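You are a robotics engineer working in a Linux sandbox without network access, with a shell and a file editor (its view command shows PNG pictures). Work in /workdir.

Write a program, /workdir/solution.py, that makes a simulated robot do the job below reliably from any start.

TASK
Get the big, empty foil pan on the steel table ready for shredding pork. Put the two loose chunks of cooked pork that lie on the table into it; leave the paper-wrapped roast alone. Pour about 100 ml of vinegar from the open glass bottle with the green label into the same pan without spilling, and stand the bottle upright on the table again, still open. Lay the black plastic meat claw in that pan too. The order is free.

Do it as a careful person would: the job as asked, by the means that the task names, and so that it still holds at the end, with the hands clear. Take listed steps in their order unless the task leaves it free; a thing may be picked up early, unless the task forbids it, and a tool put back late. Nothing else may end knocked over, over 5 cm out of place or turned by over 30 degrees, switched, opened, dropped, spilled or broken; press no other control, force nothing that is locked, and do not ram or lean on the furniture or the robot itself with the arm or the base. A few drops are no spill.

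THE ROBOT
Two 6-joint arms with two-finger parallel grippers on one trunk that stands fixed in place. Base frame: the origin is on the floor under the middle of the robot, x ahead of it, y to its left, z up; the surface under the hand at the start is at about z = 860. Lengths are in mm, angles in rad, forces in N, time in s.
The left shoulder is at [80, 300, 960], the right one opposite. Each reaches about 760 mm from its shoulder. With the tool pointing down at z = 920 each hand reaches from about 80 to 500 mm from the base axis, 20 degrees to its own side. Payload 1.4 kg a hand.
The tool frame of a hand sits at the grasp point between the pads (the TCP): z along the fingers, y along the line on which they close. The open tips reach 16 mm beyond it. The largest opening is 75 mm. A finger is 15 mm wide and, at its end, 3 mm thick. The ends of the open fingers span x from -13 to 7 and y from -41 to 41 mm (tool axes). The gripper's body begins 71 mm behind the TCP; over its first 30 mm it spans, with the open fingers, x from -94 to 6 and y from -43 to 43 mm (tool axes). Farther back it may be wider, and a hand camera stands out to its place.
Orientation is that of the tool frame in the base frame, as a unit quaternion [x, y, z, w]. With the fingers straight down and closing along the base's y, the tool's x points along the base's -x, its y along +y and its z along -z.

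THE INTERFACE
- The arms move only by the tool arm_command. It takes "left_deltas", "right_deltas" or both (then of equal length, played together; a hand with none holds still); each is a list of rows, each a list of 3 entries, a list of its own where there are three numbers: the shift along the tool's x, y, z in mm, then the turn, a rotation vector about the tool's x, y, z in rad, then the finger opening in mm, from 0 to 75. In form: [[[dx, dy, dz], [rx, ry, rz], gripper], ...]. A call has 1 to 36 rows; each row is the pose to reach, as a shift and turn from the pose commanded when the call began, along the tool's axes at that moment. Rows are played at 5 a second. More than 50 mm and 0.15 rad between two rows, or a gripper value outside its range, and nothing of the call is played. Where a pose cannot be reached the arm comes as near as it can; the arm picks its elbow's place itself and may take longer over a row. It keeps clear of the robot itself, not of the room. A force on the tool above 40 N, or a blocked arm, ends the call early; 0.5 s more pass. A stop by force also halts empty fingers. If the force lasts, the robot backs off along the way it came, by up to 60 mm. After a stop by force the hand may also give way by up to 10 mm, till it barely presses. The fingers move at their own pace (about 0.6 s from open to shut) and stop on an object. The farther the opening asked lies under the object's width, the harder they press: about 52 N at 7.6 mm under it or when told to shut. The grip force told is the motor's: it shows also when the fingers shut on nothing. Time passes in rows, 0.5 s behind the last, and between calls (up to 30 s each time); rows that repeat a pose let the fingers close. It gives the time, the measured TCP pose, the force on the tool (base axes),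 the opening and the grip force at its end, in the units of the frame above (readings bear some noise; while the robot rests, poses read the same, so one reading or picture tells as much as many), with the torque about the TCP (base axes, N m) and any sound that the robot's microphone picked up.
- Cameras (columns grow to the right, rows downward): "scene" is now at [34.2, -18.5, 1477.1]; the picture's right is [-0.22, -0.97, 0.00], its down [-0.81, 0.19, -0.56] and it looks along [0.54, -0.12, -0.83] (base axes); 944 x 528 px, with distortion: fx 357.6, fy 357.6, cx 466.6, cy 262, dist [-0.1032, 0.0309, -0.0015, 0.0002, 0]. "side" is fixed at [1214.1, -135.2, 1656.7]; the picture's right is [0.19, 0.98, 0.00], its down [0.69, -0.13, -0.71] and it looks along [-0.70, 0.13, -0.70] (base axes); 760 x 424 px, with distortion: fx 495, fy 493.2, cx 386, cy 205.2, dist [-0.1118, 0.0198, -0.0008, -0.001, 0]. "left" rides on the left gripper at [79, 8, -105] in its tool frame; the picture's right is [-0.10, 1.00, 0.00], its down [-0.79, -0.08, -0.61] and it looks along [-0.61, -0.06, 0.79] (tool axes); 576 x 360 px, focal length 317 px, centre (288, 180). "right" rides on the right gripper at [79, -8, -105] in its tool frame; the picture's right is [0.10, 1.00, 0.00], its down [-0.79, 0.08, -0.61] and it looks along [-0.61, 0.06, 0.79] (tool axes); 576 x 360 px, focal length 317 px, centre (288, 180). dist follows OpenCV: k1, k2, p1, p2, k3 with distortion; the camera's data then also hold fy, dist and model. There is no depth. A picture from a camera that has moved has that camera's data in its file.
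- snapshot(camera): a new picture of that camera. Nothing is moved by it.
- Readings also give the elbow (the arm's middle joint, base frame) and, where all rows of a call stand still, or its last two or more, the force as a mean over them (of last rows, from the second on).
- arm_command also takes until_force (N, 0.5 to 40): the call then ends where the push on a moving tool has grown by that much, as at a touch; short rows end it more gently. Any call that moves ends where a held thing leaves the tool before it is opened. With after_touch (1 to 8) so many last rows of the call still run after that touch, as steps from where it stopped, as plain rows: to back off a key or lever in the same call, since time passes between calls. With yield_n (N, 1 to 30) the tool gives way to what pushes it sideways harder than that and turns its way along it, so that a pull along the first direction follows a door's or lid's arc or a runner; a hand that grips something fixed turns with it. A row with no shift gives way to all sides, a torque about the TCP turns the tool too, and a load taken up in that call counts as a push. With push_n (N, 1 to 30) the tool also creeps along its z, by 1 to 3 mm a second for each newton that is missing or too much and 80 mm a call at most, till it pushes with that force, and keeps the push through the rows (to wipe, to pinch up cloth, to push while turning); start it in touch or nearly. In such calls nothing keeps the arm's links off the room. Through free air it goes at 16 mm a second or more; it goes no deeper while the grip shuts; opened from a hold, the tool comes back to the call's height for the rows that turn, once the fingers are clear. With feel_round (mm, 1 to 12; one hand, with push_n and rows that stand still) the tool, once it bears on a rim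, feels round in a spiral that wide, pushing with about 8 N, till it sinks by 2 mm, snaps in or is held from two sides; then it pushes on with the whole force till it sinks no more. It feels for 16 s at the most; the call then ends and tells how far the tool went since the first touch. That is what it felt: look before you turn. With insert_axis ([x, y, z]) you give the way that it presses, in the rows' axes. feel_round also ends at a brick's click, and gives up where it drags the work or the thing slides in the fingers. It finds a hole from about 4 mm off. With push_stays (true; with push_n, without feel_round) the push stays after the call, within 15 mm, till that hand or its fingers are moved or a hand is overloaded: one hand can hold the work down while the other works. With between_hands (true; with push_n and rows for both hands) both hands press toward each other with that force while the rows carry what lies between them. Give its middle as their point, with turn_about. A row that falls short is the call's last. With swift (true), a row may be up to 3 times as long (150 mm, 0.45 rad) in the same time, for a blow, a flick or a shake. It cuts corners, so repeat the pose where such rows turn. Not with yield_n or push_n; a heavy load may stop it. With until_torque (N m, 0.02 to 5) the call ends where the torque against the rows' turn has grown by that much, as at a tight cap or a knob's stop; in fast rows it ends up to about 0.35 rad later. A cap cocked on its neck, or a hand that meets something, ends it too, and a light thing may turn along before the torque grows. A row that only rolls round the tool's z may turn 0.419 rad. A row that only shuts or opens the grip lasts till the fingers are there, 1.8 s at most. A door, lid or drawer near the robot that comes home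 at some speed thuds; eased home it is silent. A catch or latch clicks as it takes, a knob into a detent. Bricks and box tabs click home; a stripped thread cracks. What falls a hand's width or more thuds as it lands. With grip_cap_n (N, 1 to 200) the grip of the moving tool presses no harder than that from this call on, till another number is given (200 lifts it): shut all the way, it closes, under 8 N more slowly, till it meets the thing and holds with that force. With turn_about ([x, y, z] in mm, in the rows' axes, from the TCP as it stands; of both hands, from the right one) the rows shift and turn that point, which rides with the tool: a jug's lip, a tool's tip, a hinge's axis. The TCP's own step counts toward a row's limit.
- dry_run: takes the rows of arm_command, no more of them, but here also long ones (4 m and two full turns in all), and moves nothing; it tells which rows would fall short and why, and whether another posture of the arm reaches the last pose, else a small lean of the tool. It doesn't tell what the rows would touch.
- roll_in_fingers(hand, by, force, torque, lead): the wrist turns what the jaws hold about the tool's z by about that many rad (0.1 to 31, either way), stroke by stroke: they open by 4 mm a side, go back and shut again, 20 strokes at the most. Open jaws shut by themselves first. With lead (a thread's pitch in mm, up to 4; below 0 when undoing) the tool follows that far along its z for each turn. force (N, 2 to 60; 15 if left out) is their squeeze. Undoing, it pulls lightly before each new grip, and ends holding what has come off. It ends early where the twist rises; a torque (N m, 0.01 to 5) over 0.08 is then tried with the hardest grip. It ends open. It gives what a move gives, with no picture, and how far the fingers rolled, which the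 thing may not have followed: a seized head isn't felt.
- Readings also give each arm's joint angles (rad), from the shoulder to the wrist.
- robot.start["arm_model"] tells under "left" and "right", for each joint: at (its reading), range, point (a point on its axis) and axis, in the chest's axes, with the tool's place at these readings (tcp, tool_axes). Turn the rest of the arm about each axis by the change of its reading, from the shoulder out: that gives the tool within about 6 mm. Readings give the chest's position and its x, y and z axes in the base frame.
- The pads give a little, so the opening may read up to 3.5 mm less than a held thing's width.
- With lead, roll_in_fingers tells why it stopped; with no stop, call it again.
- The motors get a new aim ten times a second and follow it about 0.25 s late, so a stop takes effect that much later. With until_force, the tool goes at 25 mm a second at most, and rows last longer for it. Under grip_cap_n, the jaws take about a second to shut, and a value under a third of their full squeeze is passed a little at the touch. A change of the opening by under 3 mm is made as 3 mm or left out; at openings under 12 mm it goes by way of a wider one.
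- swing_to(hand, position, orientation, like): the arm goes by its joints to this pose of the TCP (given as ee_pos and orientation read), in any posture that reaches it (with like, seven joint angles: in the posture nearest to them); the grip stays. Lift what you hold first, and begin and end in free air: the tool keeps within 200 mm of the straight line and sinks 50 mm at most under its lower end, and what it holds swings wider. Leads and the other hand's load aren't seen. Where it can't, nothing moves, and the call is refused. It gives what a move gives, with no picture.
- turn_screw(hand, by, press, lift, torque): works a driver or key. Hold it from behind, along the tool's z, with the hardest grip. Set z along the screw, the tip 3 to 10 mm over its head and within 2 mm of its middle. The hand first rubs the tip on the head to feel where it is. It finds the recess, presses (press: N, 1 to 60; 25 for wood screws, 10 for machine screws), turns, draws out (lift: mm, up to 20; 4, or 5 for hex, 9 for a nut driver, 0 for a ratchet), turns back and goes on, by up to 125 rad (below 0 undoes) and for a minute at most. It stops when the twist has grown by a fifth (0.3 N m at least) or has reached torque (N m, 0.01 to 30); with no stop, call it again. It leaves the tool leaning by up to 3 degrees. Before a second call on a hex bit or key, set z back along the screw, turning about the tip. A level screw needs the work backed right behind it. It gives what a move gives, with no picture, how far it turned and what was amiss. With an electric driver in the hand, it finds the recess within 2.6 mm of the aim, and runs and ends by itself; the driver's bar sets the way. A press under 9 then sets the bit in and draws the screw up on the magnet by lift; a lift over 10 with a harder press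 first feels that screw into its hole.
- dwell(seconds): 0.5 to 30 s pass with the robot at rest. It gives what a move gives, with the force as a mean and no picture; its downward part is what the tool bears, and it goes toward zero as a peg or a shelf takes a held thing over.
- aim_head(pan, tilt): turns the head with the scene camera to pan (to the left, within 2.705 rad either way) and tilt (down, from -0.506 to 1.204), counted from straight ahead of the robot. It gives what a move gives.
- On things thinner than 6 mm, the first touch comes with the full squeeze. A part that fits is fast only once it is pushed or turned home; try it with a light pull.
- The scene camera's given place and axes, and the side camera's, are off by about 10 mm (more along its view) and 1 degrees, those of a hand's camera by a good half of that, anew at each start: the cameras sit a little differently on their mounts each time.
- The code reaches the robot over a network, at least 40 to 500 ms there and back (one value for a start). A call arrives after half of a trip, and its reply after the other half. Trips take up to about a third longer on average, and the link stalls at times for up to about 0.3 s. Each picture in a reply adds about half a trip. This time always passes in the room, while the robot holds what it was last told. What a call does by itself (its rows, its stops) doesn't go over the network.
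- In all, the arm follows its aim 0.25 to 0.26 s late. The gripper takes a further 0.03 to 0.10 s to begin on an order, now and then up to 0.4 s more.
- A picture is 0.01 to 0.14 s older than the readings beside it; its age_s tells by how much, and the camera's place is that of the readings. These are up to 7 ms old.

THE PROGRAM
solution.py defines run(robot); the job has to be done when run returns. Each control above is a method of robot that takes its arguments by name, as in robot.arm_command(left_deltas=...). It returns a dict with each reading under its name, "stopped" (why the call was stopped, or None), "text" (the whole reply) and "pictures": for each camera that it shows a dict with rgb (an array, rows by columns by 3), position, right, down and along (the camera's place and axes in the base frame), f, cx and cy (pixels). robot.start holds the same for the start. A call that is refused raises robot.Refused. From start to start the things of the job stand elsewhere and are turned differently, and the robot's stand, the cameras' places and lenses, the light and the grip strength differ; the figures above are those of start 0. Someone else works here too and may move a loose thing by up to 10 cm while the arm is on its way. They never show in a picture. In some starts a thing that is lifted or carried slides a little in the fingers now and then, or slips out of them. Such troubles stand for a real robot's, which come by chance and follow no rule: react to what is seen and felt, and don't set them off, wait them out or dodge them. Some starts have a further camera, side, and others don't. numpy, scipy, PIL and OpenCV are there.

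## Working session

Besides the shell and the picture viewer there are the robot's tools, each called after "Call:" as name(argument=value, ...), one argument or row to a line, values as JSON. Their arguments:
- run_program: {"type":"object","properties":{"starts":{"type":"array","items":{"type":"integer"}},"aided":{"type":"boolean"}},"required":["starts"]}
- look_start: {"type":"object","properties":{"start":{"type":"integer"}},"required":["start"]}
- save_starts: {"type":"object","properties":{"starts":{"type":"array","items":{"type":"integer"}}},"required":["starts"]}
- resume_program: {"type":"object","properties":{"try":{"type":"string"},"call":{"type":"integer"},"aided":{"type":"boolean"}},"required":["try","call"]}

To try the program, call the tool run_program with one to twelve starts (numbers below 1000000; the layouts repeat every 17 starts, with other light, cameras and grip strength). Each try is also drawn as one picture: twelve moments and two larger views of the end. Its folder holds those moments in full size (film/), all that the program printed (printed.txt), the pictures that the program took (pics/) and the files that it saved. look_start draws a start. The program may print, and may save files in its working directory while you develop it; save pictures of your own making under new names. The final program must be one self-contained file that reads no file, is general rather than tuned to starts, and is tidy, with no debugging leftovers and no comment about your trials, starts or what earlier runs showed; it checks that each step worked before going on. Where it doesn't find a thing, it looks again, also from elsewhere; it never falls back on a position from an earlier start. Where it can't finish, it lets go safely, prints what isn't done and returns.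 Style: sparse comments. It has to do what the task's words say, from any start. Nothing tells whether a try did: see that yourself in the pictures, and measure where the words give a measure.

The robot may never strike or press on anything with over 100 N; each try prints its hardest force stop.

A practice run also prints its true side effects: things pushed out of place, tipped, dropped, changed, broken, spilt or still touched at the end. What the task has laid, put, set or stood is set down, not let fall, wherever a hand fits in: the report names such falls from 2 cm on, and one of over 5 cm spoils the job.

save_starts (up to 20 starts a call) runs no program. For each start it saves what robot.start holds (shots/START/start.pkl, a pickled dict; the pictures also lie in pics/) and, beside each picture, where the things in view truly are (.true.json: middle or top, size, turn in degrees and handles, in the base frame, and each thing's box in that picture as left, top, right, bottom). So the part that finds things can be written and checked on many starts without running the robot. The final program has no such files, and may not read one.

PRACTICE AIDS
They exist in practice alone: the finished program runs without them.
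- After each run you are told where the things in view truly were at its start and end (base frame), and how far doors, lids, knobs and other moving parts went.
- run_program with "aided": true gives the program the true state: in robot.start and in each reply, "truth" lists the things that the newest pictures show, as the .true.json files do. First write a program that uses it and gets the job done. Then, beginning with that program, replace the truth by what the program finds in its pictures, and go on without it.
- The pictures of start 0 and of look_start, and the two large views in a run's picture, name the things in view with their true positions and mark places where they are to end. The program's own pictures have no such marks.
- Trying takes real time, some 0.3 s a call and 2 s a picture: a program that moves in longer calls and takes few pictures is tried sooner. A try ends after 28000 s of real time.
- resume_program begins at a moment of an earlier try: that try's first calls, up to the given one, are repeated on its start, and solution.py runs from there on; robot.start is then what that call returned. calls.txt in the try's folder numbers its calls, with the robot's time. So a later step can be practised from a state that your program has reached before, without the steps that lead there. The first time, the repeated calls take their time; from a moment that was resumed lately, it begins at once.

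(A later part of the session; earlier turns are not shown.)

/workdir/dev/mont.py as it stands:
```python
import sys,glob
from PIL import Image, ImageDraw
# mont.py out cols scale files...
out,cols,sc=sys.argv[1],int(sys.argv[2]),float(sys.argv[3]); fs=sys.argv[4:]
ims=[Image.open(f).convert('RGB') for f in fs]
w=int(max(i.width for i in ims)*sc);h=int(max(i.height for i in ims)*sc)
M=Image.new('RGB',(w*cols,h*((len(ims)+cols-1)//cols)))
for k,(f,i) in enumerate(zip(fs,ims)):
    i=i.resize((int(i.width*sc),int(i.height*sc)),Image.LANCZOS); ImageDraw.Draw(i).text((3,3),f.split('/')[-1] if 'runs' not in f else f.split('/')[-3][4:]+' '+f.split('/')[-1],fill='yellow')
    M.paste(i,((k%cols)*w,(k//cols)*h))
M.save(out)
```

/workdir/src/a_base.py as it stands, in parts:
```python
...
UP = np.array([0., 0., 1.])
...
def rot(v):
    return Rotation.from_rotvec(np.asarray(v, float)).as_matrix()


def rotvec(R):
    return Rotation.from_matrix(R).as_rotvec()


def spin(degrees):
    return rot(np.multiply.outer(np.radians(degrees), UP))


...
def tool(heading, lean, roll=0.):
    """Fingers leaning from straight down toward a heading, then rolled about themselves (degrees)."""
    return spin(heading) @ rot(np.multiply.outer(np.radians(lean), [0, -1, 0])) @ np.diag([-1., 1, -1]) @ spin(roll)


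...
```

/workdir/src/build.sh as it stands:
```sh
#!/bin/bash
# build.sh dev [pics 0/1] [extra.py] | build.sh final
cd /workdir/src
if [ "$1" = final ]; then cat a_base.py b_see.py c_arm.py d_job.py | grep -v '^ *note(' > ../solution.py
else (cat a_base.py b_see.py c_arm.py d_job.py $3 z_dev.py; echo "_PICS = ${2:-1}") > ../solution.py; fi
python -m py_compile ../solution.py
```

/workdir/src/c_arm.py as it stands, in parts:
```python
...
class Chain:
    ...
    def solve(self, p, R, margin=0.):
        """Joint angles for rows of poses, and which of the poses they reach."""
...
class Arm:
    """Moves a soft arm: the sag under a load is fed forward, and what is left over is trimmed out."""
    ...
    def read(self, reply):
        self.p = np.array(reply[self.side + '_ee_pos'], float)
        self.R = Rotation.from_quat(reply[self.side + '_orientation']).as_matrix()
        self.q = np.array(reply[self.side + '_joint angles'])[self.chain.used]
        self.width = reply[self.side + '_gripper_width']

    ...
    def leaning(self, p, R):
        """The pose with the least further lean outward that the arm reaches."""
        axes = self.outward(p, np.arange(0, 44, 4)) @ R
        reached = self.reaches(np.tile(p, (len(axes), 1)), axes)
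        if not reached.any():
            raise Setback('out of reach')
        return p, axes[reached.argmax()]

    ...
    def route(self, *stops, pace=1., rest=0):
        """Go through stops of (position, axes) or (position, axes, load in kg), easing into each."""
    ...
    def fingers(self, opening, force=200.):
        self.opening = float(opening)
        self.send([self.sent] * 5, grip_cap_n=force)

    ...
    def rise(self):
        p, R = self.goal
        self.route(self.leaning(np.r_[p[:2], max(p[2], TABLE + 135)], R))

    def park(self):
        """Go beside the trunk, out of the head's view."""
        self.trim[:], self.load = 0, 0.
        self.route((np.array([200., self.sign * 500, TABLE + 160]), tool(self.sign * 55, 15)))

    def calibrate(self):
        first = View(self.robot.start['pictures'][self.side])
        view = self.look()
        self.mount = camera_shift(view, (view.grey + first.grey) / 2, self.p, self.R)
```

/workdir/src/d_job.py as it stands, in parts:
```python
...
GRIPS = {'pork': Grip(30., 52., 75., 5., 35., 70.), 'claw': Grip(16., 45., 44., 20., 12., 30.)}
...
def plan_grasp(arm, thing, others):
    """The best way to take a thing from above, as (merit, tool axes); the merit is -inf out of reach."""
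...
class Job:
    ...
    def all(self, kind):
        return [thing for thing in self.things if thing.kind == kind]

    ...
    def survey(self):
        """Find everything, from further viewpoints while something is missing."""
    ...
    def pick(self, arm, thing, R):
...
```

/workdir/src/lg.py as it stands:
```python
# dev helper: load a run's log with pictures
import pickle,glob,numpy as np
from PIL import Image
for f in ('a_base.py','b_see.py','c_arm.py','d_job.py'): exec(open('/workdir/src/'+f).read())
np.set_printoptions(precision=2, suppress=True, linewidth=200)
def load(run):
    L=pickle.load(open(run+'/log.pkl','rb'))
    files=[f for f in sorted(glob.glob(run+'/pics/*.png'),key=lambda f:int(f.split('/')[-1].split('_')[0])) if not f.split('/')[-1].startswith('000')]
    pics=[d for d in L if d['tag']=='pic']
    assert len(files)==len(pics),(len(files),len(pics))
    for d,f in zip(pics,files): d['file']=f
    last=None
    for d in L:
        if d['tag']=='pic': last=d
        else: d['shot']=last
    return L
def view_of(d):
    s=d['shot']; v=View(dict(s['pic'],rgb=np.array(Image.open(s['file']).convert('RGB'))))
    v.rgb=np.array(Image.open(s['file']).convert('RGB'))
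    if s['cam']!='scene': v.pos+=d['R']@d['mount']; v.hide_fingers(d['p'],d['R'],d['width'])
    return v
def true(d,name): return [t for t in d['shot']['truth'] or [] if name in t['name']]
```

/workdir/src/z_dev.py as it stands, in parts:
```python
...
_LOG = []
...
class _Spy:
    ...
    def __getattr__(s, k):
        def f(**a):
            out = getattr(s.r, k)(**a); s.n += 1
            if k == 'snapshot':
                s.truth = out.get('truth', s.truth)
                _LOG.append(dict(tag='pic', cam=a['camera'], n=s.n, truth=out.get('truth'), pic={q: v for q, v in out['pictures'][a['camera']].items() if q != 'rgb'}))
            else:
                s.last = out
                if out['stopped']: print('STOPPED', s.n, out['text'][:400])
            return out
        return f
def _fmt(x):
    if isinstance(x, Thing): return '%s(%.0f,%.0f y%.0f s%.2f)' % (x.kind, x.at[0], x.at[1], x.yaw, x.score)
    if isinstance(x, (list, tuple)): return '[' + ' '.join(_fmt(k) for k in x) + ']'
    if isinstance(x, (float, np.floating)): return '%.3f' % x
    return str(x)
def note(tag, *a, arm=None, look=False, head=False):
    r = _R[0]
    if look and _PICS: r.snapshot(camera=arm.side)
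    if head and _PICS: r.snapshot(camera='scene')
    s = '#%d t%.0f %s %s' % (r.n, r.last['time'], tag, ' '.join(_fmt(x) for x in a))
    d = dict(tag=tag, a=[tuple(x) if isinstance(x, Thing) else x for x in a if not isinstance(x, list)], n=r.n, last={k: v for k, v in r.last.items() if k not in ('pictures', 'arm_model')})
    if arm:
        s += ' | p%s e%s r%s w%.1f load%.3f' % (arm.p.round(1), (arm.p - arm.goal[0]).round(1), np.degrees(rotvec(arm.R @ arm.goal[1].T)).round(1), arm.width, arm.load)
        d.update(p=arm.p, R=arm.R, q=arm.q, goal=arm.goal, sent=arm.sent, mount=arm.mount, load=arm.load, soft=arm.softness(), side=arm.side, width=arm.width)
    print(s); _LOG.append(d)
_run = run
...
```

View /workdir/runs/010_start7/film.png

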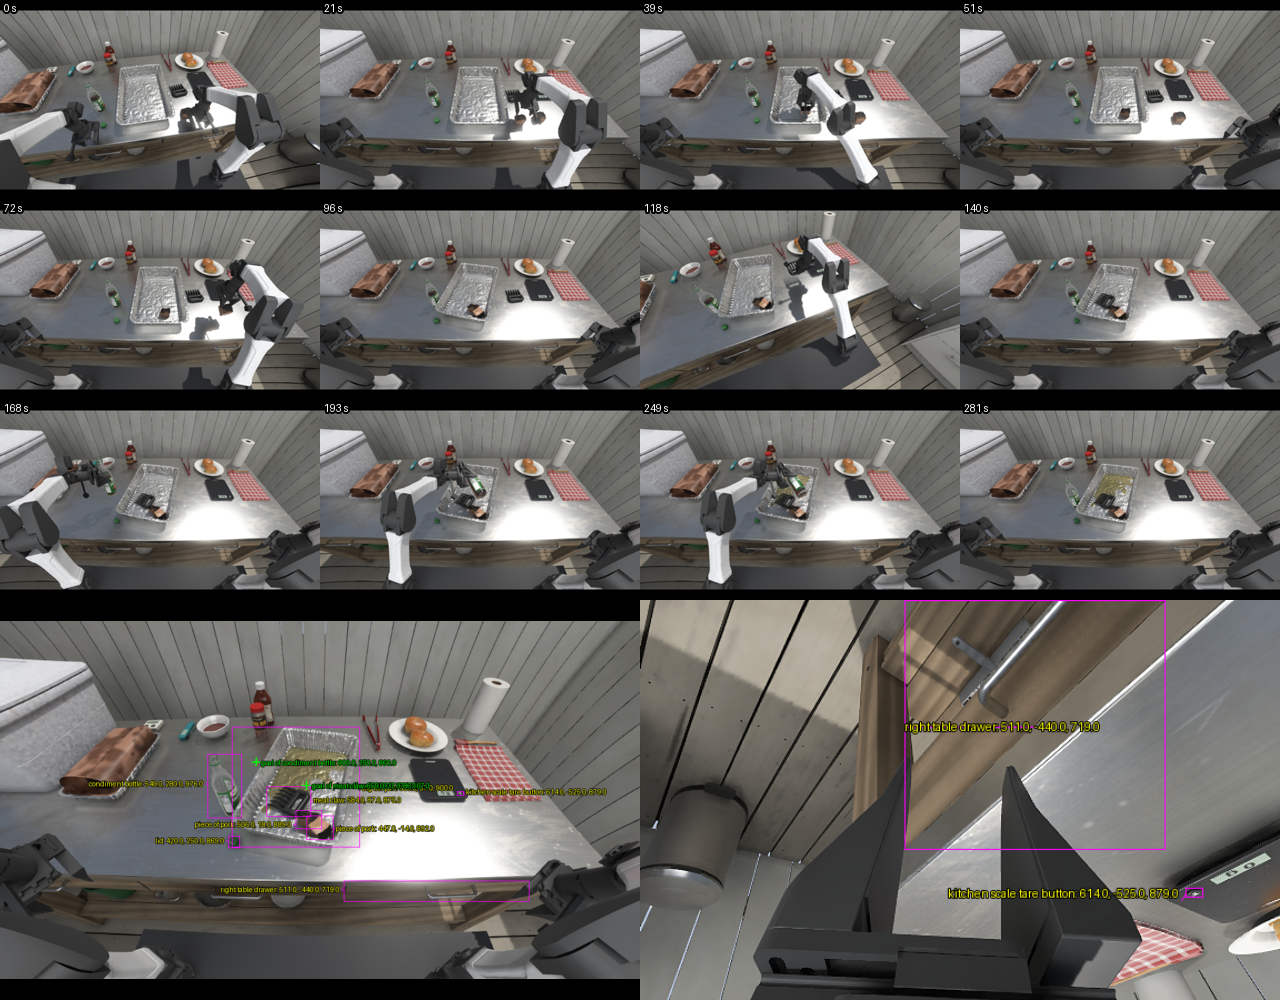

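```bash
cd /workdir/src; cat > tr.py <<'EOF'
# tr.py run n0 n1 : truth of things at each picture
import sys
exec(open('lg.py').read())
L=load(sys.argv[1])
for d in L:
    if d['tag']=='pic' and int(sys.argv[2])<=d['n']<=int(sys.argv[3]):
        print(d['n'],d['file'].split('/')[-1],' '.join('%s%s y%d t%d'%(t['name'].split()[-1],[int(k) for k in t['centre']],t.get('yaw',0),t['tilt']) for t in d['truth'] if any(k in t['name'] for k in ('pork','pan','claw','condiment'))))
    if d['tag'] in('placed','open') and int(sys.argv[2])<=d['n']<=int(sys.argv[3]): print('   ',d['tag'],d['p'],'z',d['R'][:,2],'x',d['R'][:,0],'q',d['q'],d['last'][d['side']+'_force'])
EOF
python tr.py ../runs/010_start7 56 76; python tr.py ../runs/010_start5 36 52; sed -n 60,76p ../runs/010_start7/calls.txt | tr '\n' ';'
```

```text
58 069_right.png pork[485, -51, 889] y-7 t0 pan[630, -10, 900] y0 t0 pork[432, -382, 887] y-1 t0 bottle[550, 280, 976] y0 t0 claw[632, -266, 871] y8 t0
60 071_right.png pork[485, -51, 889] y-7 t0 pan[630, -10, 900] y0 t0 pork[433, -387, 964] y7 t18 bottle[550, 280, 976] y0 t0 claw[632, -266, 871] y8 t0
62 073_scene.png pork[485, -51, 889] y-7 t0 pan[630, -10, 900] y0 t0 pork[433, -387, 964] y7 t18 bottle[550, 280, 976] y0 t0 claw[632, -266, 871] y8 t0
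68 081_right.png pork[522, 42, 887] y-21 t0 pan[671, 48, 900] y-14 t0 pork[468, 25, 935] y88 t13 bottle[550, 281, 976] y1 t0 claw[632, -266, 871] y8 t0
    placed [471.8  48.1 919.7] z [ 0.17  0.28 -0.94] x [ 0.02 -0.96 -0.28] q [ 0.73  1.04  0.5   1.28  1.48 -0.82] [1.6, 3.3, 14.7]
70 083_right.png pork[526, 42, 888] y-21 t0 pan[673, 47, 900] y-14 t0 pork[460, 2, 891] y-149 t90 bottle[550, 281, 976] y1 t0 claw[632, -266, 871] y8 t0
    open [472.6  48.5 919.5] z [ 0.18  0.28 -0.94] x [ 0.02 -0.96 -0.28] q [ 0.73  1.03  0.53  1.25  1.48 -0.82] [-4.2, -2.0, 10.7]
75 089_scene.png pork[518, 25, 889] y-21 t0 pan[668, 43, 900] y-13 t0 pork[456, -6, 891] y-138 t90 bottle[550, 281, 976] y1 t0 claw[632, -266, 871] y8 t0
37 043_right.png pork[436, -160, 885] y0 t0 pan[630, 90, 900] y0 t0 pork[377, -277, 976] y6 t15 bottle[550, 380, 976] y0 t0 claw[632, -166, 871] y8 t0
39 045_scene.png pork[436, -160, 885] y0 t0 pan[630, 90, 900] y0 t0 pork[377, -277, 976] y6 t15 bottle[550, 380, 976] y0 t0 claw[632, -166, 871] y8 t0
43 050_right.png pork[436, -160, 885] y0 t0 pan[630, 90, 900] y0 t0 pork[498, 74, 899] y133 t22 bottle[550, 380, 976] y0 t0 claw[632, -166, 871] y8 t0
    placed [491.   77.8 907.7] z [ 0.16  0.41 -0.9 ] x [ 0.72 -0.67 -0.18] q [ 0.74  0.87  0.93  0.93  1.37 -1.57] [1.3, 1.7, 4.7]
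45 053_right.png pork[436, -160, 885] y0 t0 pan[630, 90, 900] y0 t0 pork[503, 79, 891] y134 t0 bottle[550, 380, 976] y0 t0 claw[632, -166, 871] y8 t0
    open [491.2  78.4 908.6] z [ 0.16  0.42 -0.9 ] x [ 0.72 -0.67 -0.18] q [ 0.74  0.87  0.93  0.92  1.37 -1.57] [0.3, 0.0, 0.2]
51 060_scene.png pork[436, -160, 885] y0 t0 pan[629, 89, 900] y0 t0 pork[496, 69, 891] y132 t0 bottle[550, 380, 976] y0 t0 claw[632, -166, 871] y8 t0
60 71.2 s snapshot;61 72.3 s aim_head;62 72.4 s snapshot;63 78.2 s arm_command;64 79.8 s arm_command;65 80.7 s arm_command;66 81.9 s arm_command;67 83.3 s arm_command;68 83.4 s snapshot;69 85.3 s arm_command;70 85.4 s snapshot;71 87.0 s arm_command;72 87.9 s arm_command;73 95.1 s arm_command;74 96.2 s aim_head;75 96.3 s snapshot;76 98.7 s aim_head;
```

```bash
cd /workdir/runs; python ../dev/mont.py /tmp/a.png 4 0.8 010_start7/pics/0{69,71,81,83}_right.png 010_start5/pics/0{40,43,50,53}_right.png; python ../dev/mont.py /tmp/b.png 2 0.9 010_start5/pics/060_scene.png 010_start9/film.png; ls 010_start5/pics | grep png | tr '\n' ' '
```

```text
000_left.png 000_right.png 000_scene.png 000_side.png 003_left.png 007_right.png 009_scene.png 012_right.png 017_right.png 023_scene.png 027_right.png 030_right.png 035_right.png 041_right.png 043_right.png 045_scene.png 050_right.png 053_right.png 060_scene.png 062_scene.png 064_scene.png 066_right.png 070_left.png 077_right.png 083_right.png 089_scene.png 091_scene.png 093_scene.png 095_right.png 099_left.png Traceback (most recent call last):
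  File "/workdir/runs/../dev/mont.py", line 5, in <module>
    ims=[Image.open(f).convert('RGB') for f in fs]
         ~~~~~~~~~~^^^
    fp = builtins.open(filename, "rb")
FileNotFoundError: [Errno 2] No such file or directory: '010_start5/pics/040_right.png'
```

View /tmp/a.png

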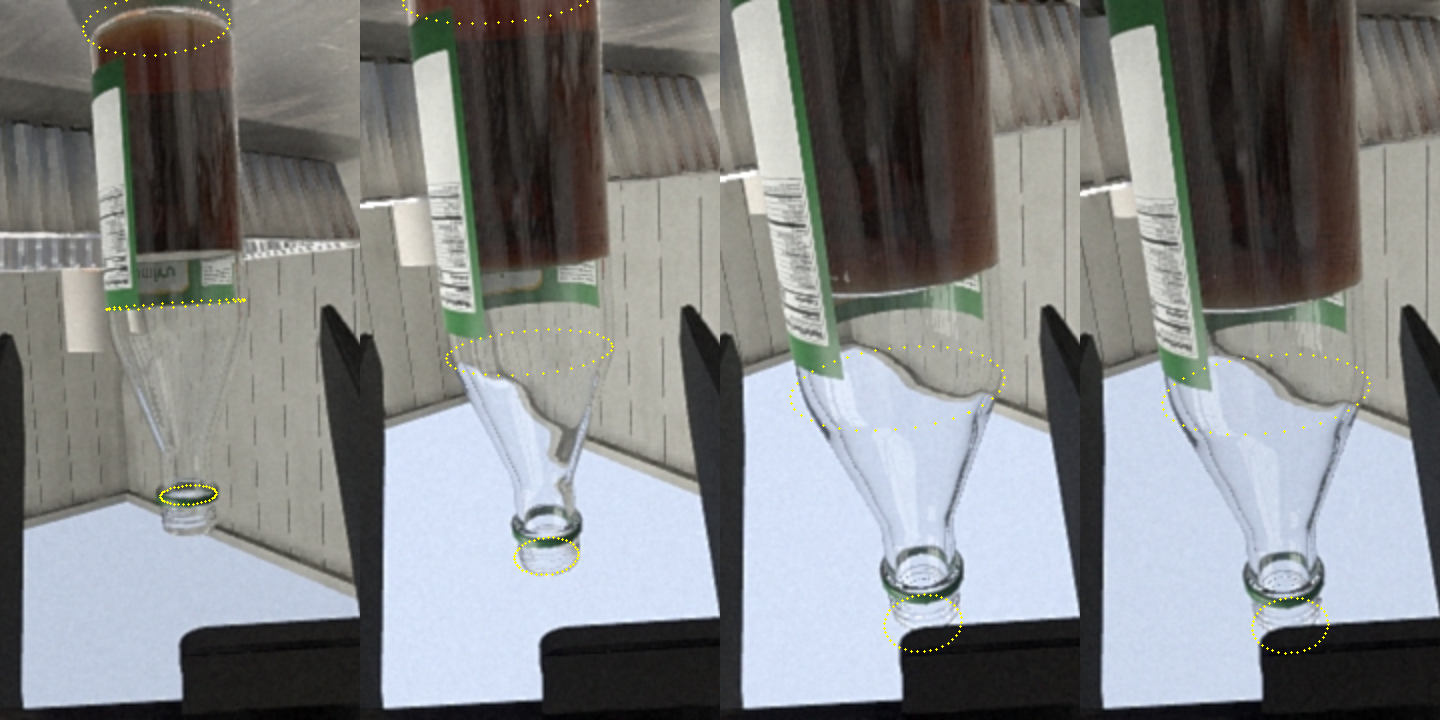

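View /tmp/b.png

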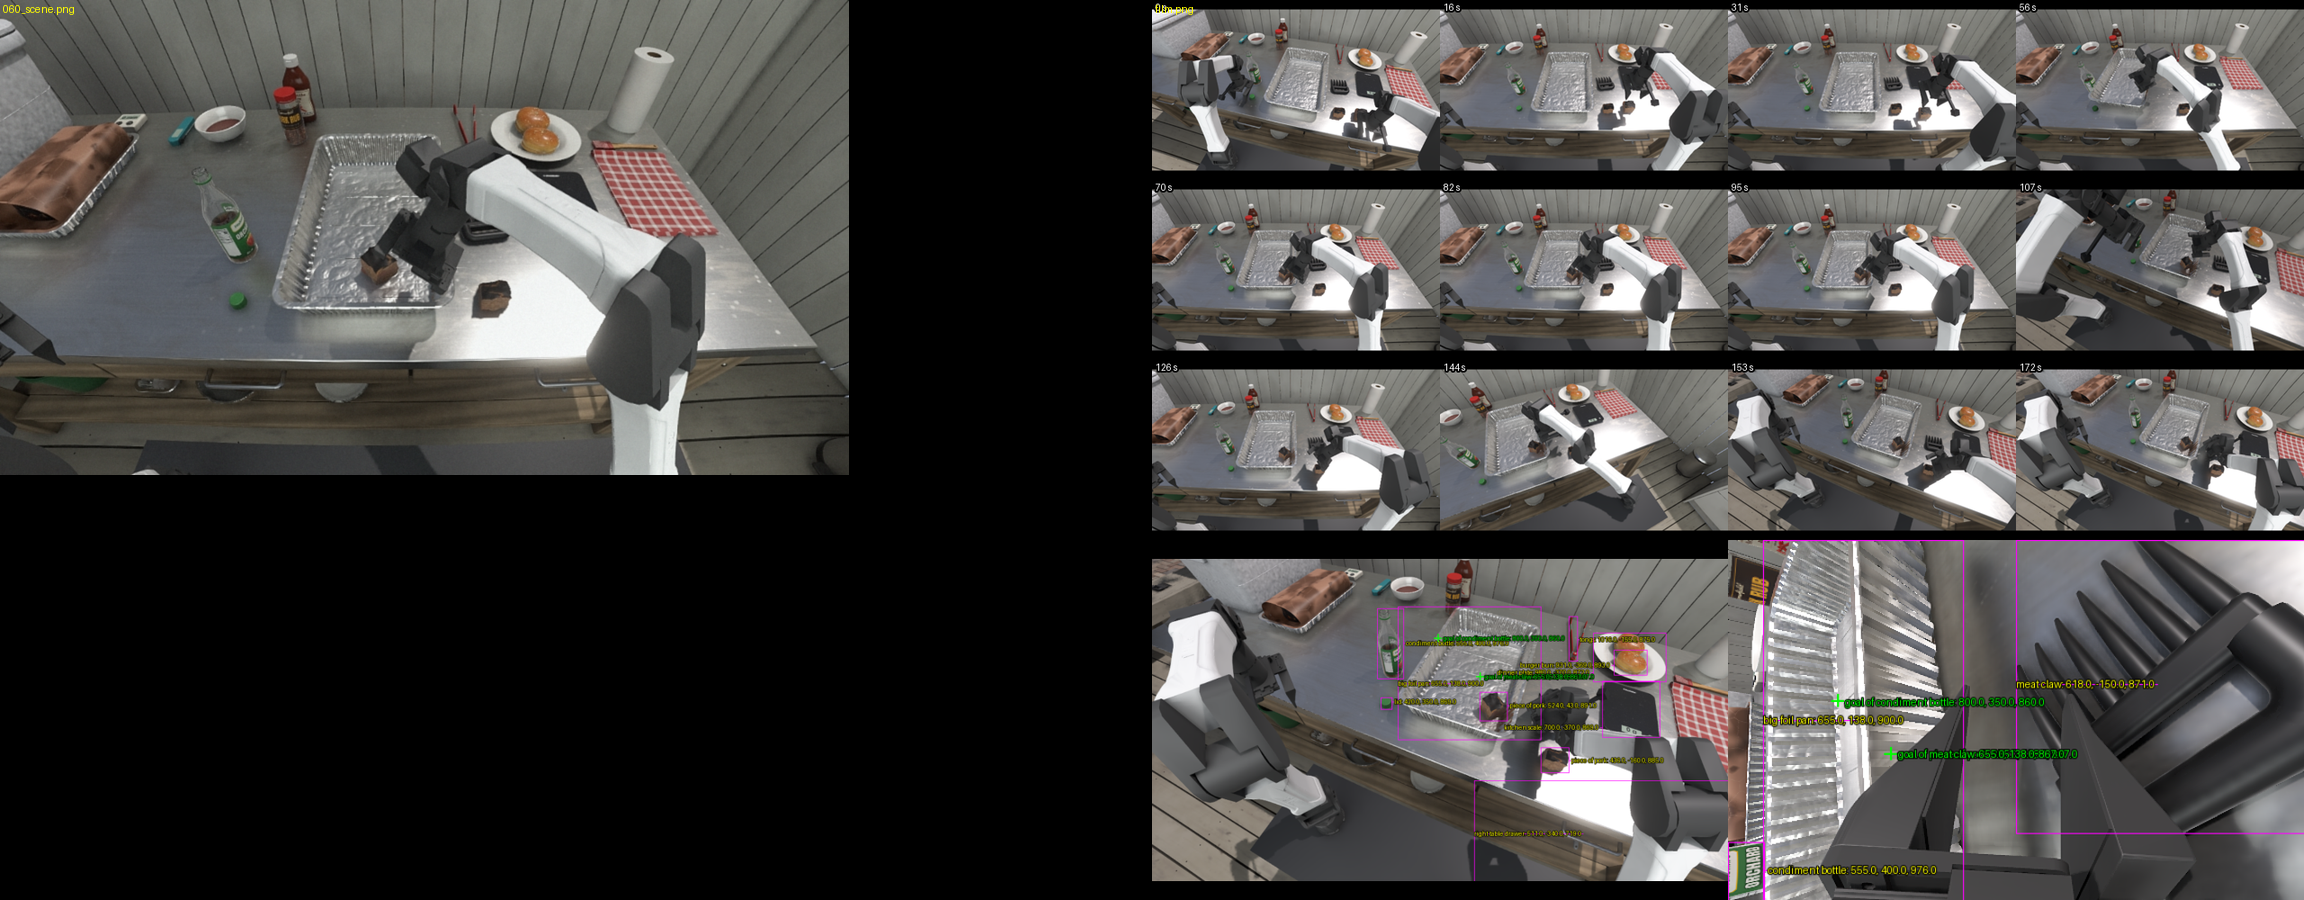

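```bash
cd /workdir/runs; python ../dev/mont.py /tmp/a.png 4 0.7 010_start7/pics/0{69,71,81,83}_right.png 010_start5/pics/0{41,43,50,53}_right.png; sed -n 44,52p 010_start5/calls.txt; cd ../src; cat > t6.py <<'EOF'
exec(open('lg.py').read())
L=load('../runs/010_start5'); S=pickle.load(open('../shots/5/start.pkl','rb'))
class Rb: start=S
a=Arm(Rb,'right'); print(a.chain.range)
d=[d for d in L if d['tag']=='open'][0]; p,R=d['goal']
s=[d for d in L if d['tag']=='survey'][1]['last']; print(s['right_ee_pos'],s['right_joint angles'])
P=[(p,R)]; P.append(a.leaning(p+50*R[:,2]/R[2,2],R)); p,R=P[-1]; P.append(a.leaning(np.r_[p[:2],995],R)); P.append((np.array([200.,-500,1020]),tool(-55,15)))
for (p0,R0),(p1,R1) in zip(P,P[1:]):
    k=np.linspace(0,1,9); q,ok=a.chain.solve(p0+np.outer(k,p1-p0),R0@rot(np.outer(k,rotvec(R0.T@R1))))
    print(np.degrees(np.linalg.norm(rotvec(R0.T@R1)))); print(np.c_[q,ok][::1 if p1[0]==200 else 8])
EOF
python t6.py
```

```text
44 61.6 s arm_command
45 61.6 s snapshot
46 63.1 s arm_command
47 64.1 s arm_command
48 66.3 s arm_command
49 67.1 s arm_command
50 68.2 s aim_head
51 68.3 s snapshot
52 70.8 s aim_head
[[-2.58  3.02]
 [-1.54  2.06]
 [ 0.03  3.05]
 [-1.54  1.54]
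 [ 0.03  3.11]
 [-2.06  2.06]]
[199.0, -498.0, 1019.6] [-0.955, -0.175, 0.0, 1.815, 1.241, 1.576, 0.005]
0.0
[[ 0.73  0.88  0.95  0.93  1.37 -1.59  1.  ]
 [ 0.71  0.77  0.93  1.05  1.36 -1.61  1.  ]]
0.0
[[ 0.71  0.77  0.93  1.05  1.36 -1.61  1.  ]
 [ 0.71  0.86  0.58  1.32  1.36 -1.61  1.  ]]
172.84575844626454
[[ 0.71  0.86  0.58  1.32  1.36 -1.61  1.  ]
 [ 0.61  0.51  1.15  1.24  1.28 -2.06  0.  ]
 [ 0.49  0.29  1.43  1.34  1.27 -2.06  0.  ]
 [ 0.27  0.1   1.65  1.46  1.34  2.06  0.  ]
 [ 0.11  0.03  1.69  1.54  1.47  2.06  0.  ]
 [-0.12 -0.06  1.76  1.54  1.61  1.95  0.  ]
 [-0.38 -0.15  1.81  1.48  1.7   1.31  1.  ]
 [-0.67 -0.19  1.83  1.35  1.69  0.65  1.  ]
 [-0.96 -0.17  1.81  1.24  1.57 -0.    1.  ]]
```

View /tmp/a.png

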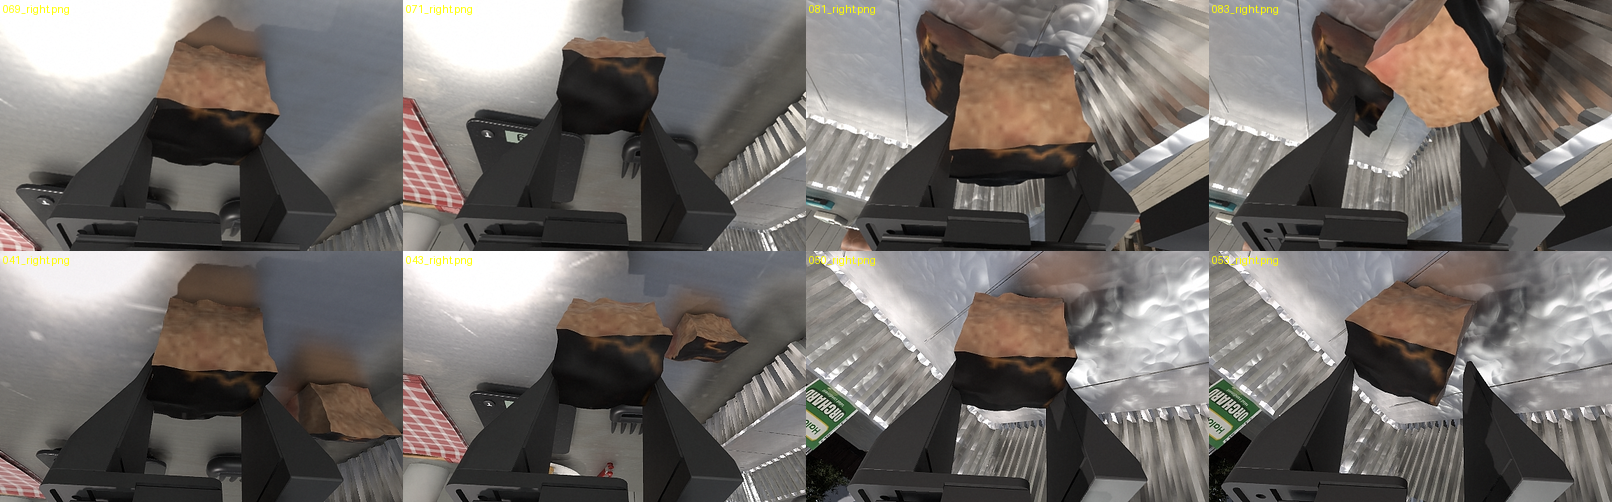

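```bash
cd /workdir/src; python - <<'EOF'
s=open('z_dev.py').read()
s=s.replace("""                if out['stopped']: print('STOPPED', s.n, out['text'][:400])""","""                odd = [l for l in out['text'].split('\\n') if l and not l.startswith(('time', 'left', 'right', 'chest', 'head pan'))]
                if out['stopped'] or odd: _say('#%d TEXT %s %s' % (s.n, out['stopped'], odd), True)""")
s=s.replace("    print(s); _LOG.append(d)","    _say(s); _LOG.append(d)")
s=s.replace("def _fmt(x):","_F = open('notes.txt', 'w')\n_print = print\ndef _say(s, loud=False):\n    _F.write(s + '\\n'); _F.flush()\n    if loud: _print(s[:300])\ndef print(*a): _say(' '.join(str(k) for k in a), True)\ndef _fmt(x):")
s=s.replace("w%.1f load%.3f' % (","w%.1f f%.0f load%.3f' % (").replace("arm.width, arm.load)","arm.width, r.last[arm.side + '_finger_force'], arm.load)")
open('z_dev.py','w').write(s)
EOF
cat > x1.py <<'EOF'

def run(robot):
    job = Job(robot)
    for arm in job.arms:
        arm.rise(); arm.park(); arm.calibrate()
    job.survey()
    arm = job.arms[1]
    for thing, force in zip(job.all('pork'), (14., 200.)):
        GRIPS['pork'] = GRIPS['pork']._replace(force=force)
        job.pick(arm, thing, plan_grasp(arm, thing, [o for o in job.things if o is not thing])[1])
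        print(thing.at, force, arm.width, robot.last['right_finger_force'])
        p, R = arm.goal
        arm.route((p + 60 * UP, R)); arm.route((p, R)); print(arm.width)
        arm.fingers(75); arm.rise()
    p, R = arm.goal
    arm.route((p + 50 * UP, R @ spin(170)))
    print(arm.p - p, arm.q)
    arm.sent = arm.goal = arm.p, arm.R
    arm.route((arm.p + 10 * UP, arm.R))
    print(arm.p - p, arm.q)
EOF
./build.sh dev 1 x1.py; grep -h "shut" ../runs/010_start*/printed.txt | head -3; python - <<'EOF'
exec(open('lg.py').read())
for s in (2,3,5,7,9,12):
    print(s,[(d['last']['right_finger_force'],round(d['width'],1)) for d in load(f'../runs/010_start{s}') if d['tag'] in('shut','lifted')])
EOF
```

```text
#31 t40 shut  | p[ 380.5 -389.3  888.9] e[ 1.1 -0.3 -1.1] r[-0.2  0.1 -0. ] w54.7 load0.000
#58 t79 shut  | p[ 441.8 -478.8  887.3] e[ 1.4  0.6 -2.7] r[ 0.1  0.2 -0.2] w53.4 load0.000
#92 t121 shut  | p[ 579.  -362.   878.7] e[1.2 0.5 2.7] r[-0.1 -0.5 -0.1] w21.3 load0.000
2 [(4.5, 54.7), (4.7, 54.7), (4.1, 55.0), (7.9, 53.1), (15.7, 21.3), (15.9, 21.3)]
3 [(6.2, 55.5), (5.5, 55.5), (4.3, 56.6), (5.9, 54.8), (5.3, 54.8), (18.7, 21.5), (17.7, 21.5)]
5 [(5.4, 55.0), (8.7, 53.0)]
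7 [(5.0, 55.0), (4.5, 54.9), (7.9, 55.9), (7.3, 53.2), (19.2, 21.2), (19.0, 21.2)]
9 [(4.9, 54.7), (8.2, 53.3)]
12 [(8.4, 54.7), (3.4, 54.0), (7.9, 53.4), (8.3, 53.4), (16.0, 21.3), (16.2, 21.3)]
```

Call:
run_program(
  starts=[7],
  aided=true,
)

```text
start 7: the program ran to its end; ended at 61 s after 53 calls; force stops 0; side effects: pork right piece11 broken; picture: runs/011_start7/film.png
truly, at the start (base frame, mm): piece of pork middle [436.0, -260.0, 885.0], turned 0.0 degrees; big foil pan middle [630.0, -10.0, 900.0], turned 0.0 degrees; piece of pork middle [432.0, -380.0, 887.0], turned 0.0 degrees; condiment bottle middle [550.0, 280.0, 976.0], turned 0.0 degrees; carving table top [800.0, 250.0, 860.0], turned 0.0 degrees; meat claw middle [632.0, -266.0, 871.0], turned 8.0 degrees; lid middle [420.0, 250.0, 869.0], turned 0.0 degrees; middle table drawer middle [511.0, 250.0, 719.0], slid to 0.0 (shut 0.0, open 380.0); right table drawer middle [511.0, -440.0, 719.0], slid to 0.0 (shut 0.0, open 380.0); kitchen scale tare button middle [614.0, -525.0, 879.0], slid to -0.0 (shut 0.0, open 2.0); kitchen scale middle [700.0, -470.0, 869.0], turned -90.0 degrees
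truly, at the end (base frame, mm): piece of pork middle [435.0, -262.0, 885.0], turned -2.0 degrees; big foil pan middle [630.0, -10.0, 900.0], turned 0.0 degrees; piece of pork middle [433.0, -382.0, 887.0], turned 0.0 degrees; condiment bottle middle [550.0, 280.0, 976.0], turned 0.0 degrees; carving table top [800.0, 250.0, 860.0], turned 0.0 degrees; meat claw middle [632.0, -266.0, 871.0], turned 8.0 degrees; kitchen scale tare button middle [614.0, -525.0, 879.0], slid to -0.0 (shut 0.0, open 2.0); right table drawer middle [511.0, -440.0, 719.0], slid to 0.0 (shut 0.0, open 380.0); kitchen scale middle [700.0, -470.0, 869.0], turned -90.0 degrees; lid middle [420.0, 250.0, 869.0], turned 0.0 degrees
truly, parts that move: middle table drawer slides from 0 (shut) to 380 (open) mm: 0 at the start, 0 to 0 on the way, 0 at the end; right table drawer slides from 0 (shut) to 380 (open) mm: 0 at the start, 0 to 0 on the way, 0 at the end; kitchen scale tare button slides from 0 (shut) to 2 (open) mm: -0 at the start, -0 to -0 on the way, -0 at the end
[ 432.5 -375.   860. ] 14.0 53.2 12.5
53.2
[ 415.  -252.5  860. ] 200.0 46.8 44.7
46.7
[ 0.15 -2.98 25.6 ] [-0.    0.16  1.52  1.27  1.59  2.05]
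[-5.65 -4.38 26.8 ] [-0.01  0.15  1.52  1.31  1.59  2.05]
```

```bash
cd /workdir/src; sed -i 's/zip(job.all(.pork.), (14., 200.))/zip(sorted(job.all("pork"), key=lambda t: t.at[1]), {0: (18., 24.), 1: (24., 18.), 2: (14., 14.)}[int(round((job.one("pan").at[1] + 110) \/ 100))])/; s/^    print(arm.p - p, arm.q)$/    print([l for l in robot.last["text"].split("\\n") if not l.startswith(("left", "right_", "chest"))], [k for k in robot.last if not k.startswith(("left", "right_"))])/' x1.py; ./build.sh dev 0 x1.py; tail -5 x1.py
```

```text
    arm.route((p + 50 * UP, R @ spin(170)))
    print([l for l in robot.last["text"].split("\n") if not l.startswith(("left", "right_", "chest"))], [k for k in robot.last if not k.startswith(("left", "right_"))])
    arm.sent = arm.goal = arm.p, arm.R
    arm.route((arm.p + 10 * UP, arm.R))
    print([l for l in robot.last["text"].split("\n") if not l.startswith(("left", "right_", "chest"))], [k for k in robot.last if not k.startswith(("left", "right_"))])
```

Call:
run_program(
  starts=[12,0,9],
)

```text
start 12: the program ran to its end; ended at 59 s after 43 calls; force stops 0; side effects: none; picture: runs/012_start12/film.png
truly, at the start (base frame, mm): piece of pork middle [436.0, -360.0, 885.0], turned 0.0 degrees; big foil pan middle [630.0, -110.0, 900.0], turned 0.0 degrees; piece of pork middle [432.0, -480.0, 887.0], turned 0.0 degrees; condiment bottle middle [550.0, 180.0, 976.0], turned 0.0 degrees; carving table top [800.0, 150.0, 860.0], turned 0.0 degrees; meat claw middle [632.0, -366.0, 871.0], turned 8.0 degrees; lid middle [420.0, 150.0, 869.0], turned 0.0 degrees; middle table drawer middle [511.0, 150.0, 719.0], slid to 0.0 (shut 0.0, open 380.0); right table drawer middle [511.0, -540.0, 719.0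], slid to 0.0 (shut 0.0, open 380.0)
truly, at the end (base frame, mm): piece of pork middle [435.0, -360.0, 885.0], turned 0.0 degrees; big foil pan middle [630.0, -110.0, 900.0], turned 0.0 degrees; piece of pork middle [433.0, -483.0, 887.0], turned 3.0 degrees; condiment bottle middle [550.0, 180.0, 976.0], turned 0.0 degrees; carving table top [800.0, 150.0, 860.0], turned 0.0 degrees; meat claw middle [632.0, -366.0, 871.0], turned 8.0 degrees; kitchen scale tare button middle [614.0, -625.0, 879.0], slid to -0.0 (shut 0.0, open 2.0); right table drawer middle [511.0, -540.0, 719.0], slid to 0.0 (shut 0.0, open 380.0); kitchen scale middle [700.0, -570.0, 869.0], turned -90.0 degrees; lid middle [420.0, 150.0, 869.0], turned 0.0 degrees
truly, parts that move: middle table drawer slides from 0 (shut) to 380 (open) mm: 0 at the start, 0 to 0 on the way, 0 at the end; right table drawer slides from 0 (shut) to 380 (open) mm: 0 at the start, 0 to 0 on the way, 0 at the end; kitchen scale tare button slides from 0 (shut) to 2 (open) mm: -0 at the start, -0 to -0 on the way, -0 at the end
[ 445.  -502.5  860. ] 18.0 52.4 15.2
52.1
[ 422.5 -370.   860. ] 24.0 52.1 21.2
52.1
['time: 57.8', 'right hand out of reach, approached as far as the arm can: row 28 (row 28: joint 6 at its end (1 is at the shoulder); short by 3.0 mm and 0.157 rad)', "right joints allow a turn about the tool's z of: [0.0, -4.189]", 'head pan, tilt: [0.0, 0.852]'] ['stopped', 'text', 'time', 'right 
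['time: 58.6', "right joints allow a turn about the tool's z of: [0.0, -4.189]", 'head pan, tilt: [0.0, 0.852]'] ['stopped', 'text', 'time', "right joints allow a turn about the tool's z of", 'chest position', 'chest axes', 'head pan, tilt', 'pictures']

start 0: the program crashed; ended at 59 s after 45 calls; force stops 0; side effects: none; picture: runs/012_start0/film.png
truly, at the start (base frame, mm): piece of pork middle [436.0, -260.0, 885.0], turned 0.0 degrees; big foil pan middle [630.0, -10.0, 900.0], turned 0.0 degrees; piece of pork middle [432.0, -380.0, 887.0], turned 0.0 degrees; condiment bottle middle [550.0, 280.0, 976.0], turned 0.0 degrees; carving table top [800.0, 250.0, 860.0], turned 0.0 degrees; meat claw middle [632.0, -266.0, 871.0], turned 8.0 degrees; lid middle [420.0, 250.0, 869.0], turned 0.0 degrees; middle table drawer middle [511.0, 250.0, 719.0], slid to 0.0 (shut 0.0, open 380.0); right table drawer middle [511.0, -440.0, 719.0], slid to 0.0 (shut 0.0, open 380.0); kitchen scale tare button middle [614.0, -525.0, 879.0], slid to -0.0 (shut 0.0, open 2.0); kitchen scale middle [700.0, -470.0, 869.0], turned -90.0 degrees
truly, at the end (base frame, mm): piece of pork middle [432.0, -261.0, 885.0], turned 0.0 degrees; big foil pan middle [630.0, -10.0, 900.0], turned 0.0 degrees; piece of pork middle [431.0, -383.0, 887.0], turned -1.0 degrees; condiment bottle middle [550.0, 280.0, 976.0], turned 0.0 degrees; carving table top [800.0, 250.0, 860.0], turned 0.0 degrees; meat claw middle [632.0, -266.0, 871.0], turned 8.0 degrees; right table drawer middle [511.0, -440.0, 719.0], slid to 0.0 (shut 0.0, open 380.0); kitchen scale tare button middle [614.0, -525.0, 879.0], slid to -0.0 (shut 0.0, open 2.0); kitchen scale middle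 [700.0, -470.0, 869.0], turned -90.0 degrees; lid middle [420.0, 250.0, 869.0], turned 0.0 degrees
truly, parts that move: middle table drawer slides from 0 (shut) to 380 (open) mm: 0 at the start, 0 to 0 on the way, 0 at the end; right table drawer slides from 0 (shut) to 380 (open) mm: 0 at the start, 0 to 0 on the way, 0 at the end; kitchen scale tare button slides from 0 (shut) to 2 (open) mm: -0 at the start, -0 to -0 on the way, -0 at the end
[ 442.5 -345.   860. ] 24.0 51.7 22.0
51.7
[ 427.5 -227.5  860. ] 18.0 53.0 14.6
#45 TEXT stopped in row 3 (right hand): the held thing left the tool; the commanded pose is now the measured one ['stopped in row 3 (right hand): the held thing left the tool; the commanded pose is now the measured one']
Traceback (most recent call last):
  File "solution.py", line 996, in run
    try: _run(_R[0])
         ~~~~^^^^^^^
  File "solution.py", line 944, in run
    arm.route((p + 60 * UP, R)); arm.route((p, R)); print(arm.width)
    ~~~~~~~~~^^^^^^^^^^^^^^^^^^
  File "solution.py", line 487, in route
    self.send(poses + poses[-1:] * rest)
    ~~~~~~~~~^^^^^^^^^^^^^^^^^^^^^^^^^^^
  File "solution.py", line 475, in send
    raise Setback(reply['stopped'])
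<run_path>.Setback: stopped in row 3 (right hand): the held thing left the tool; the commanded pose is now the measured one

start 9: the program ran to its end; ended at 67 s after 54 calls; force stops 0; side effects: none; picture: runs/012_start9/film.png
truly, at the start (base frame, mm): piece of pork middle [436.0, -160.0, 885.0], turned 0.0 degrees; big foil pan middle [630.0, 90.0, 900.0], turned 0.0 degrees; piece of pork middle [432.0, -280.0, 887.0], turned 0.0 degrees; condiment bottle middle [550.0, 380.0, 976.0], turned 0.0 degrees; carving table top [800.0, 350.0, 860.0], turned 0.0 degrees; meat claw middle [632.0, -166.0, 871.0], turned 8.0 degrees; lid middle [420.0, 350.0, 869.0], turned 0.0 degrees; middle table drawer middle [511.0, 350.0, 719.0], slid to 0.0 (shut 0.0, open 380.0); right table drawer middle [511.0, -340.0, 719.0], slid to 0.0 (shut 0.0, open 380.0); kitchen scale tare button middle [614.0, -425.0, 879.0], slid to -0.0 (shut 0.0, open 2.0); kitchen scale middle [700.0, -370.0, 869.0], turned -90.0 degrees
truly, at the end (base frame, mm): piece of pork middle [434.0, -162.0, 885.0], turned 0.0 degrees; big foil pan middle [630.0, 90.0, 900.0], turned 0.0 degrees; piece of pork middle [433.0, -283.0, 887.0], turned 0.0 degrees; condiment bottle middle [550.0, 380.0, 976.0], turned 0.0 degrees; carving table top [800.0, 350.0, 860.0], turned 0.0 degrees; meat claw middle [632.0, -166.0, 871.0], turned 8.0 degrees; lid middle [420.0, 350.0, 869.0], turned 0.0 degrees; kitchen scale tare button middle [614.0, -425.0, 879.0], slid to -0.0 (shut 0.0, open 2.0); right table drawer middle [511.0, -340.0, 719.0], slid to 0.0 (shut 0.0, open 380.0); kitchen scale middle [700.0, -370.0, 869.0], turned -90.0 degrees
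truly, parts that move: middle table drawer slides from 0 (shut) to 380 (open) mm: 0 at the start, 0 to 0 on the way, 0 at the end; right table drawer slides from 0 (shut) to 380 (open) mm: 0 at the start, 0 to 0 on the way, 0 at the end; kitchen scale tare button slides from 0 (shut) to 2 (open) mm: -0 at the start, -0 to -0 on the way, -0 at the end
[ 447.5 -262.5  860. ] 14.0 52.8 12.5
52.8
[ 430.  -142.5  860. ] 14.0 53.8 9.9
53.8
['time: 66.2', 'right hand out of reach, approached as far as the arm can: row 23 (row 23: joint 6 at its end (1 is at the shoulder); short by 2.0 mm and 0.07 rad)', "right joints allow a turn about the tool's z of: [0.0, -4.189]", 'head pan, tilt: [-0.002, 0.848]'] ['stopped', 'text', 'time', 'righ
['time: 67.0', "right joints allow a turn about the tool's z of: [0.0, -4.189]", 'head pan, tilt: [-0.002, 0.848]'] ['stopped', 'text', 'time', "right joints allow a turn about the tool's z of", 'chest position', 'chest axes', 'head pan, tilt', 'pictures']
```

```bash
cd /workdir/runs/012_start0; cut -c1-200 notes.txt | tail -9; ls film pics | tr '\n' ' '
```

```text
[ 442.5 -345.   860. ] 24.0 51.7 22.0
51.7
#29 t39 spot pork(428,-228 y6 s0.39) [pork(439,-262 y0 s0.35)] | p[ 394.  -230.3 1001.7] e[-1.5  1.4  1.7] r[ 0.2 -0.3  0.1] w74.8 f0 load0.000
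#33 t43 spot pork(439,-262 y0 s0.35) [pork(434,-264 y0 s0.37)] | p[ 427.9 -263.7  941.8] e[ 0.2 -0.2 -0.2] r[ 0.1 -0.1 -0.2] w74.8 f0 load0.000
#37 t46 spot pork(434,-264 y0 s0.37) [pork(434,-262 y0 s0.35)] | p[ 422.8 -265.3  942.3] e[-0.7 -0.6  0.3] r[-0.1 -0.1 -0.4] w74.8 f0 load0.000
#43 t53 down  | p[ 434.  -262.4  889.1] e[-0.5  0.1 -0.9] r[ 0.1 -0.1  0.1] w74.8 f0 load0.000
#44 t56 shut  | p[ 433.2 -262.2  886.3] e[-1.3  0.3 -3.7] r[0.3 0.2 0. ] w53.0 f15 load0.000
[ 427.5 -227.5  860. ] 18.0 53.0 14.6
#45 TEXT stopped in row 3 (right hand): the held thing left the tool; the commanded pose is now the measured one ['stopped in row 3 (right hand): the held thing left the tool; the commanded pose is no
film: 00_0s.png 01_7s.png 02_12s.png 03_17s.png 04_23s.png 05_30s.png 06_30s.png 07_36s.png 08_42s.png 09_48s.png 10_56s.png 11_59s.png  pics: 000_left.json 000_left.png 000_right.json 000_right.png 000_scene.json 000_scene.png 000_side.json 000_side.png 003_left.json 003_left.png 007_right.json 007_right.png 009_scene.json 009_scene.png 011_right.json 011_right.png 017_right.json 017_right.png 021_right.json 021_right.png 034_right.json 034_right.png 039_right.json 039_right.png 043_right.json 043_right.png 
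```

```bash
cd /workdir/runs/010_start2/pics; ls *.png | tail -6 | tr '\n' ' '; python ../../../dev/mont.py /tmp/a.png 3 0.85 $(ls *scene.png | tail -3 | head -1) $(ls *right.png | tail -1) $(ls *left.png | tail -1); cd ../..; grep -h "release\|placed\|lifted\|Setback" 010_start{2,3,12}/printed.txt | cut -c1-150
```

```text
202_left.png 204_left.png 210_scene.png 212_scene.png 214_scene.png 216_right.png #25 t32 lifted  | p[ 432.9 -263.1  987.1] e[ -2.1  -0.6 -10.5] r[-0.4  1.2 -0.5] w54.7 load0.150
#27 t33 release 39.657 -90 7 [483.36 -25.58 892.06]
#31 t42 placed  | p[482.3 -27.8 893. ] e[-1.1 -2.2  2.9] r[-0.2  0.2 -0.4] w54.7 load0.050
#55 t72 lifted  | p[ 439.3 -382.9  993.9] e[-2.4  0.3 -5.4] r[0.2 0.7 0.1] w53.1 load0.150
#57 t73 release 38.760 0 21 [538.67  31.22 900.85]
#62 t83 placed  | p[549.6  40.2 917.1] e[10.9  9.  18.3] r[ 2.7 -3.3  0.2] w52.9 load0.050
#88 t115 lifted  | p[ 587.8 -268.8  966. ] e[ -7.3  -0.3 -26.4] r[ 0.2  3.4 -0. ] w21.3 load0.150
#90 t116 release 18.766 0 21 [636.9  -10.61 885.94]
#96 t126 placed  | p[642.4  -7.7 890.8] e[5.5 2.9 6.9] r[ 0.6 -1.5  0.3] w21.3 load0.050
#23 t28 lifted  | p[ 426.9 -258.3  987.4] e[ -0.8   0.1 -11.4] r[-0.1  1.7  0.6] w55.5 load0.150
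#25 t30 release 36.758 -30 0 [495.21 -50.62 888.8 ]
#31 t38 placed  | p[504.9 -45.1 917.6] e[ 9.7  5.5 30.8] r[ 2.6 -4.7 -0.3] w55.1 load0.050
Setback: the pork is not where it was
#68 t85 placed  | p[ 373.3 -370.6  898.5] e[ 1.7 -0.3 11.7] r[-0.1 -0.9  0.2] w54.0 load0.050
Setback: stopped in row 3 (right hand): the held thing left the tool; the commanded pose is now the measured one
#91 t111 lifted  | p[ 370.6 -372.4  985.2] e[ -2.2   0.  -10.6] r[ 0.3  1.8 -0.2] w54.8 load0.150
#93 t112 release 26.067 30 7 [480.31  24.45 890.95]
#98 t122 placed  | p[480.1  25.5 892.7] e[-0.2  1.1  3.7] r[0.  0.3 0. ] w54.4 load0.050
#124 t154 lifted  | p[ 579.3 -268.9  982.9] e[-0.3 -0.5 -3.4] r[ 0.2 -0.2  0.1] w21.5 load0.150
#126 t155 release 45.773 -30 14 [606.4   -3.59 884.46]
#132 t164 placed  | p[602.7  -4.4 881.5] e[-3.7 -0.8 -1. ] r[-0.3  0.4 -0.1] w21.5 load0.050
Setback: the pork is not where it was
#33 t43 lifted  | p[ 378.7 -389.4  987.7] e[ -1.8  -0.1 -11.2] r[-0.   1.   0.1] w54.0 load0.150
#35 t44 release 44.791 30 0 [ 508.48 -122.72  888.9 ]
#39 t52 placed  | p[ 508.7 -121.9  895.3] e[0.2 0.8 8.4] r[-0.  -0.5 -0.1] w54.3 load0.050
#60 t81 lifted  | p[ 440.  -477.7  988.7] e[-1.8  1.1 -8.6] r[ 0.4  0.9 -0.3] w53.4 load0.150
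#62 t82 release 43.114 -60 21 [ 579.07 -149.73  900.1 ]
#66 t90 placed  | p[ 580.3 -149.9  897.9] e[ 1.2 -0.2 -0.2] r[-0.1  0.  -0.2] w53.0 load0.050
#94 t123 lifted  | p[ 578.4 -361.7  977.2] e[ -0.6   0.3 -11.5] r[-0.2  0.9 -0.2] w21.3 load0.150
#96 t124 release 3.512 -30 14 [619.53 -64.84 885.35]
#101 t133 placed  | p[622.3 -64.4 892.5] e[2.8 0.4 9.1] r[ 0.4 -0.8 -0.2] w21.3 load0.050
```

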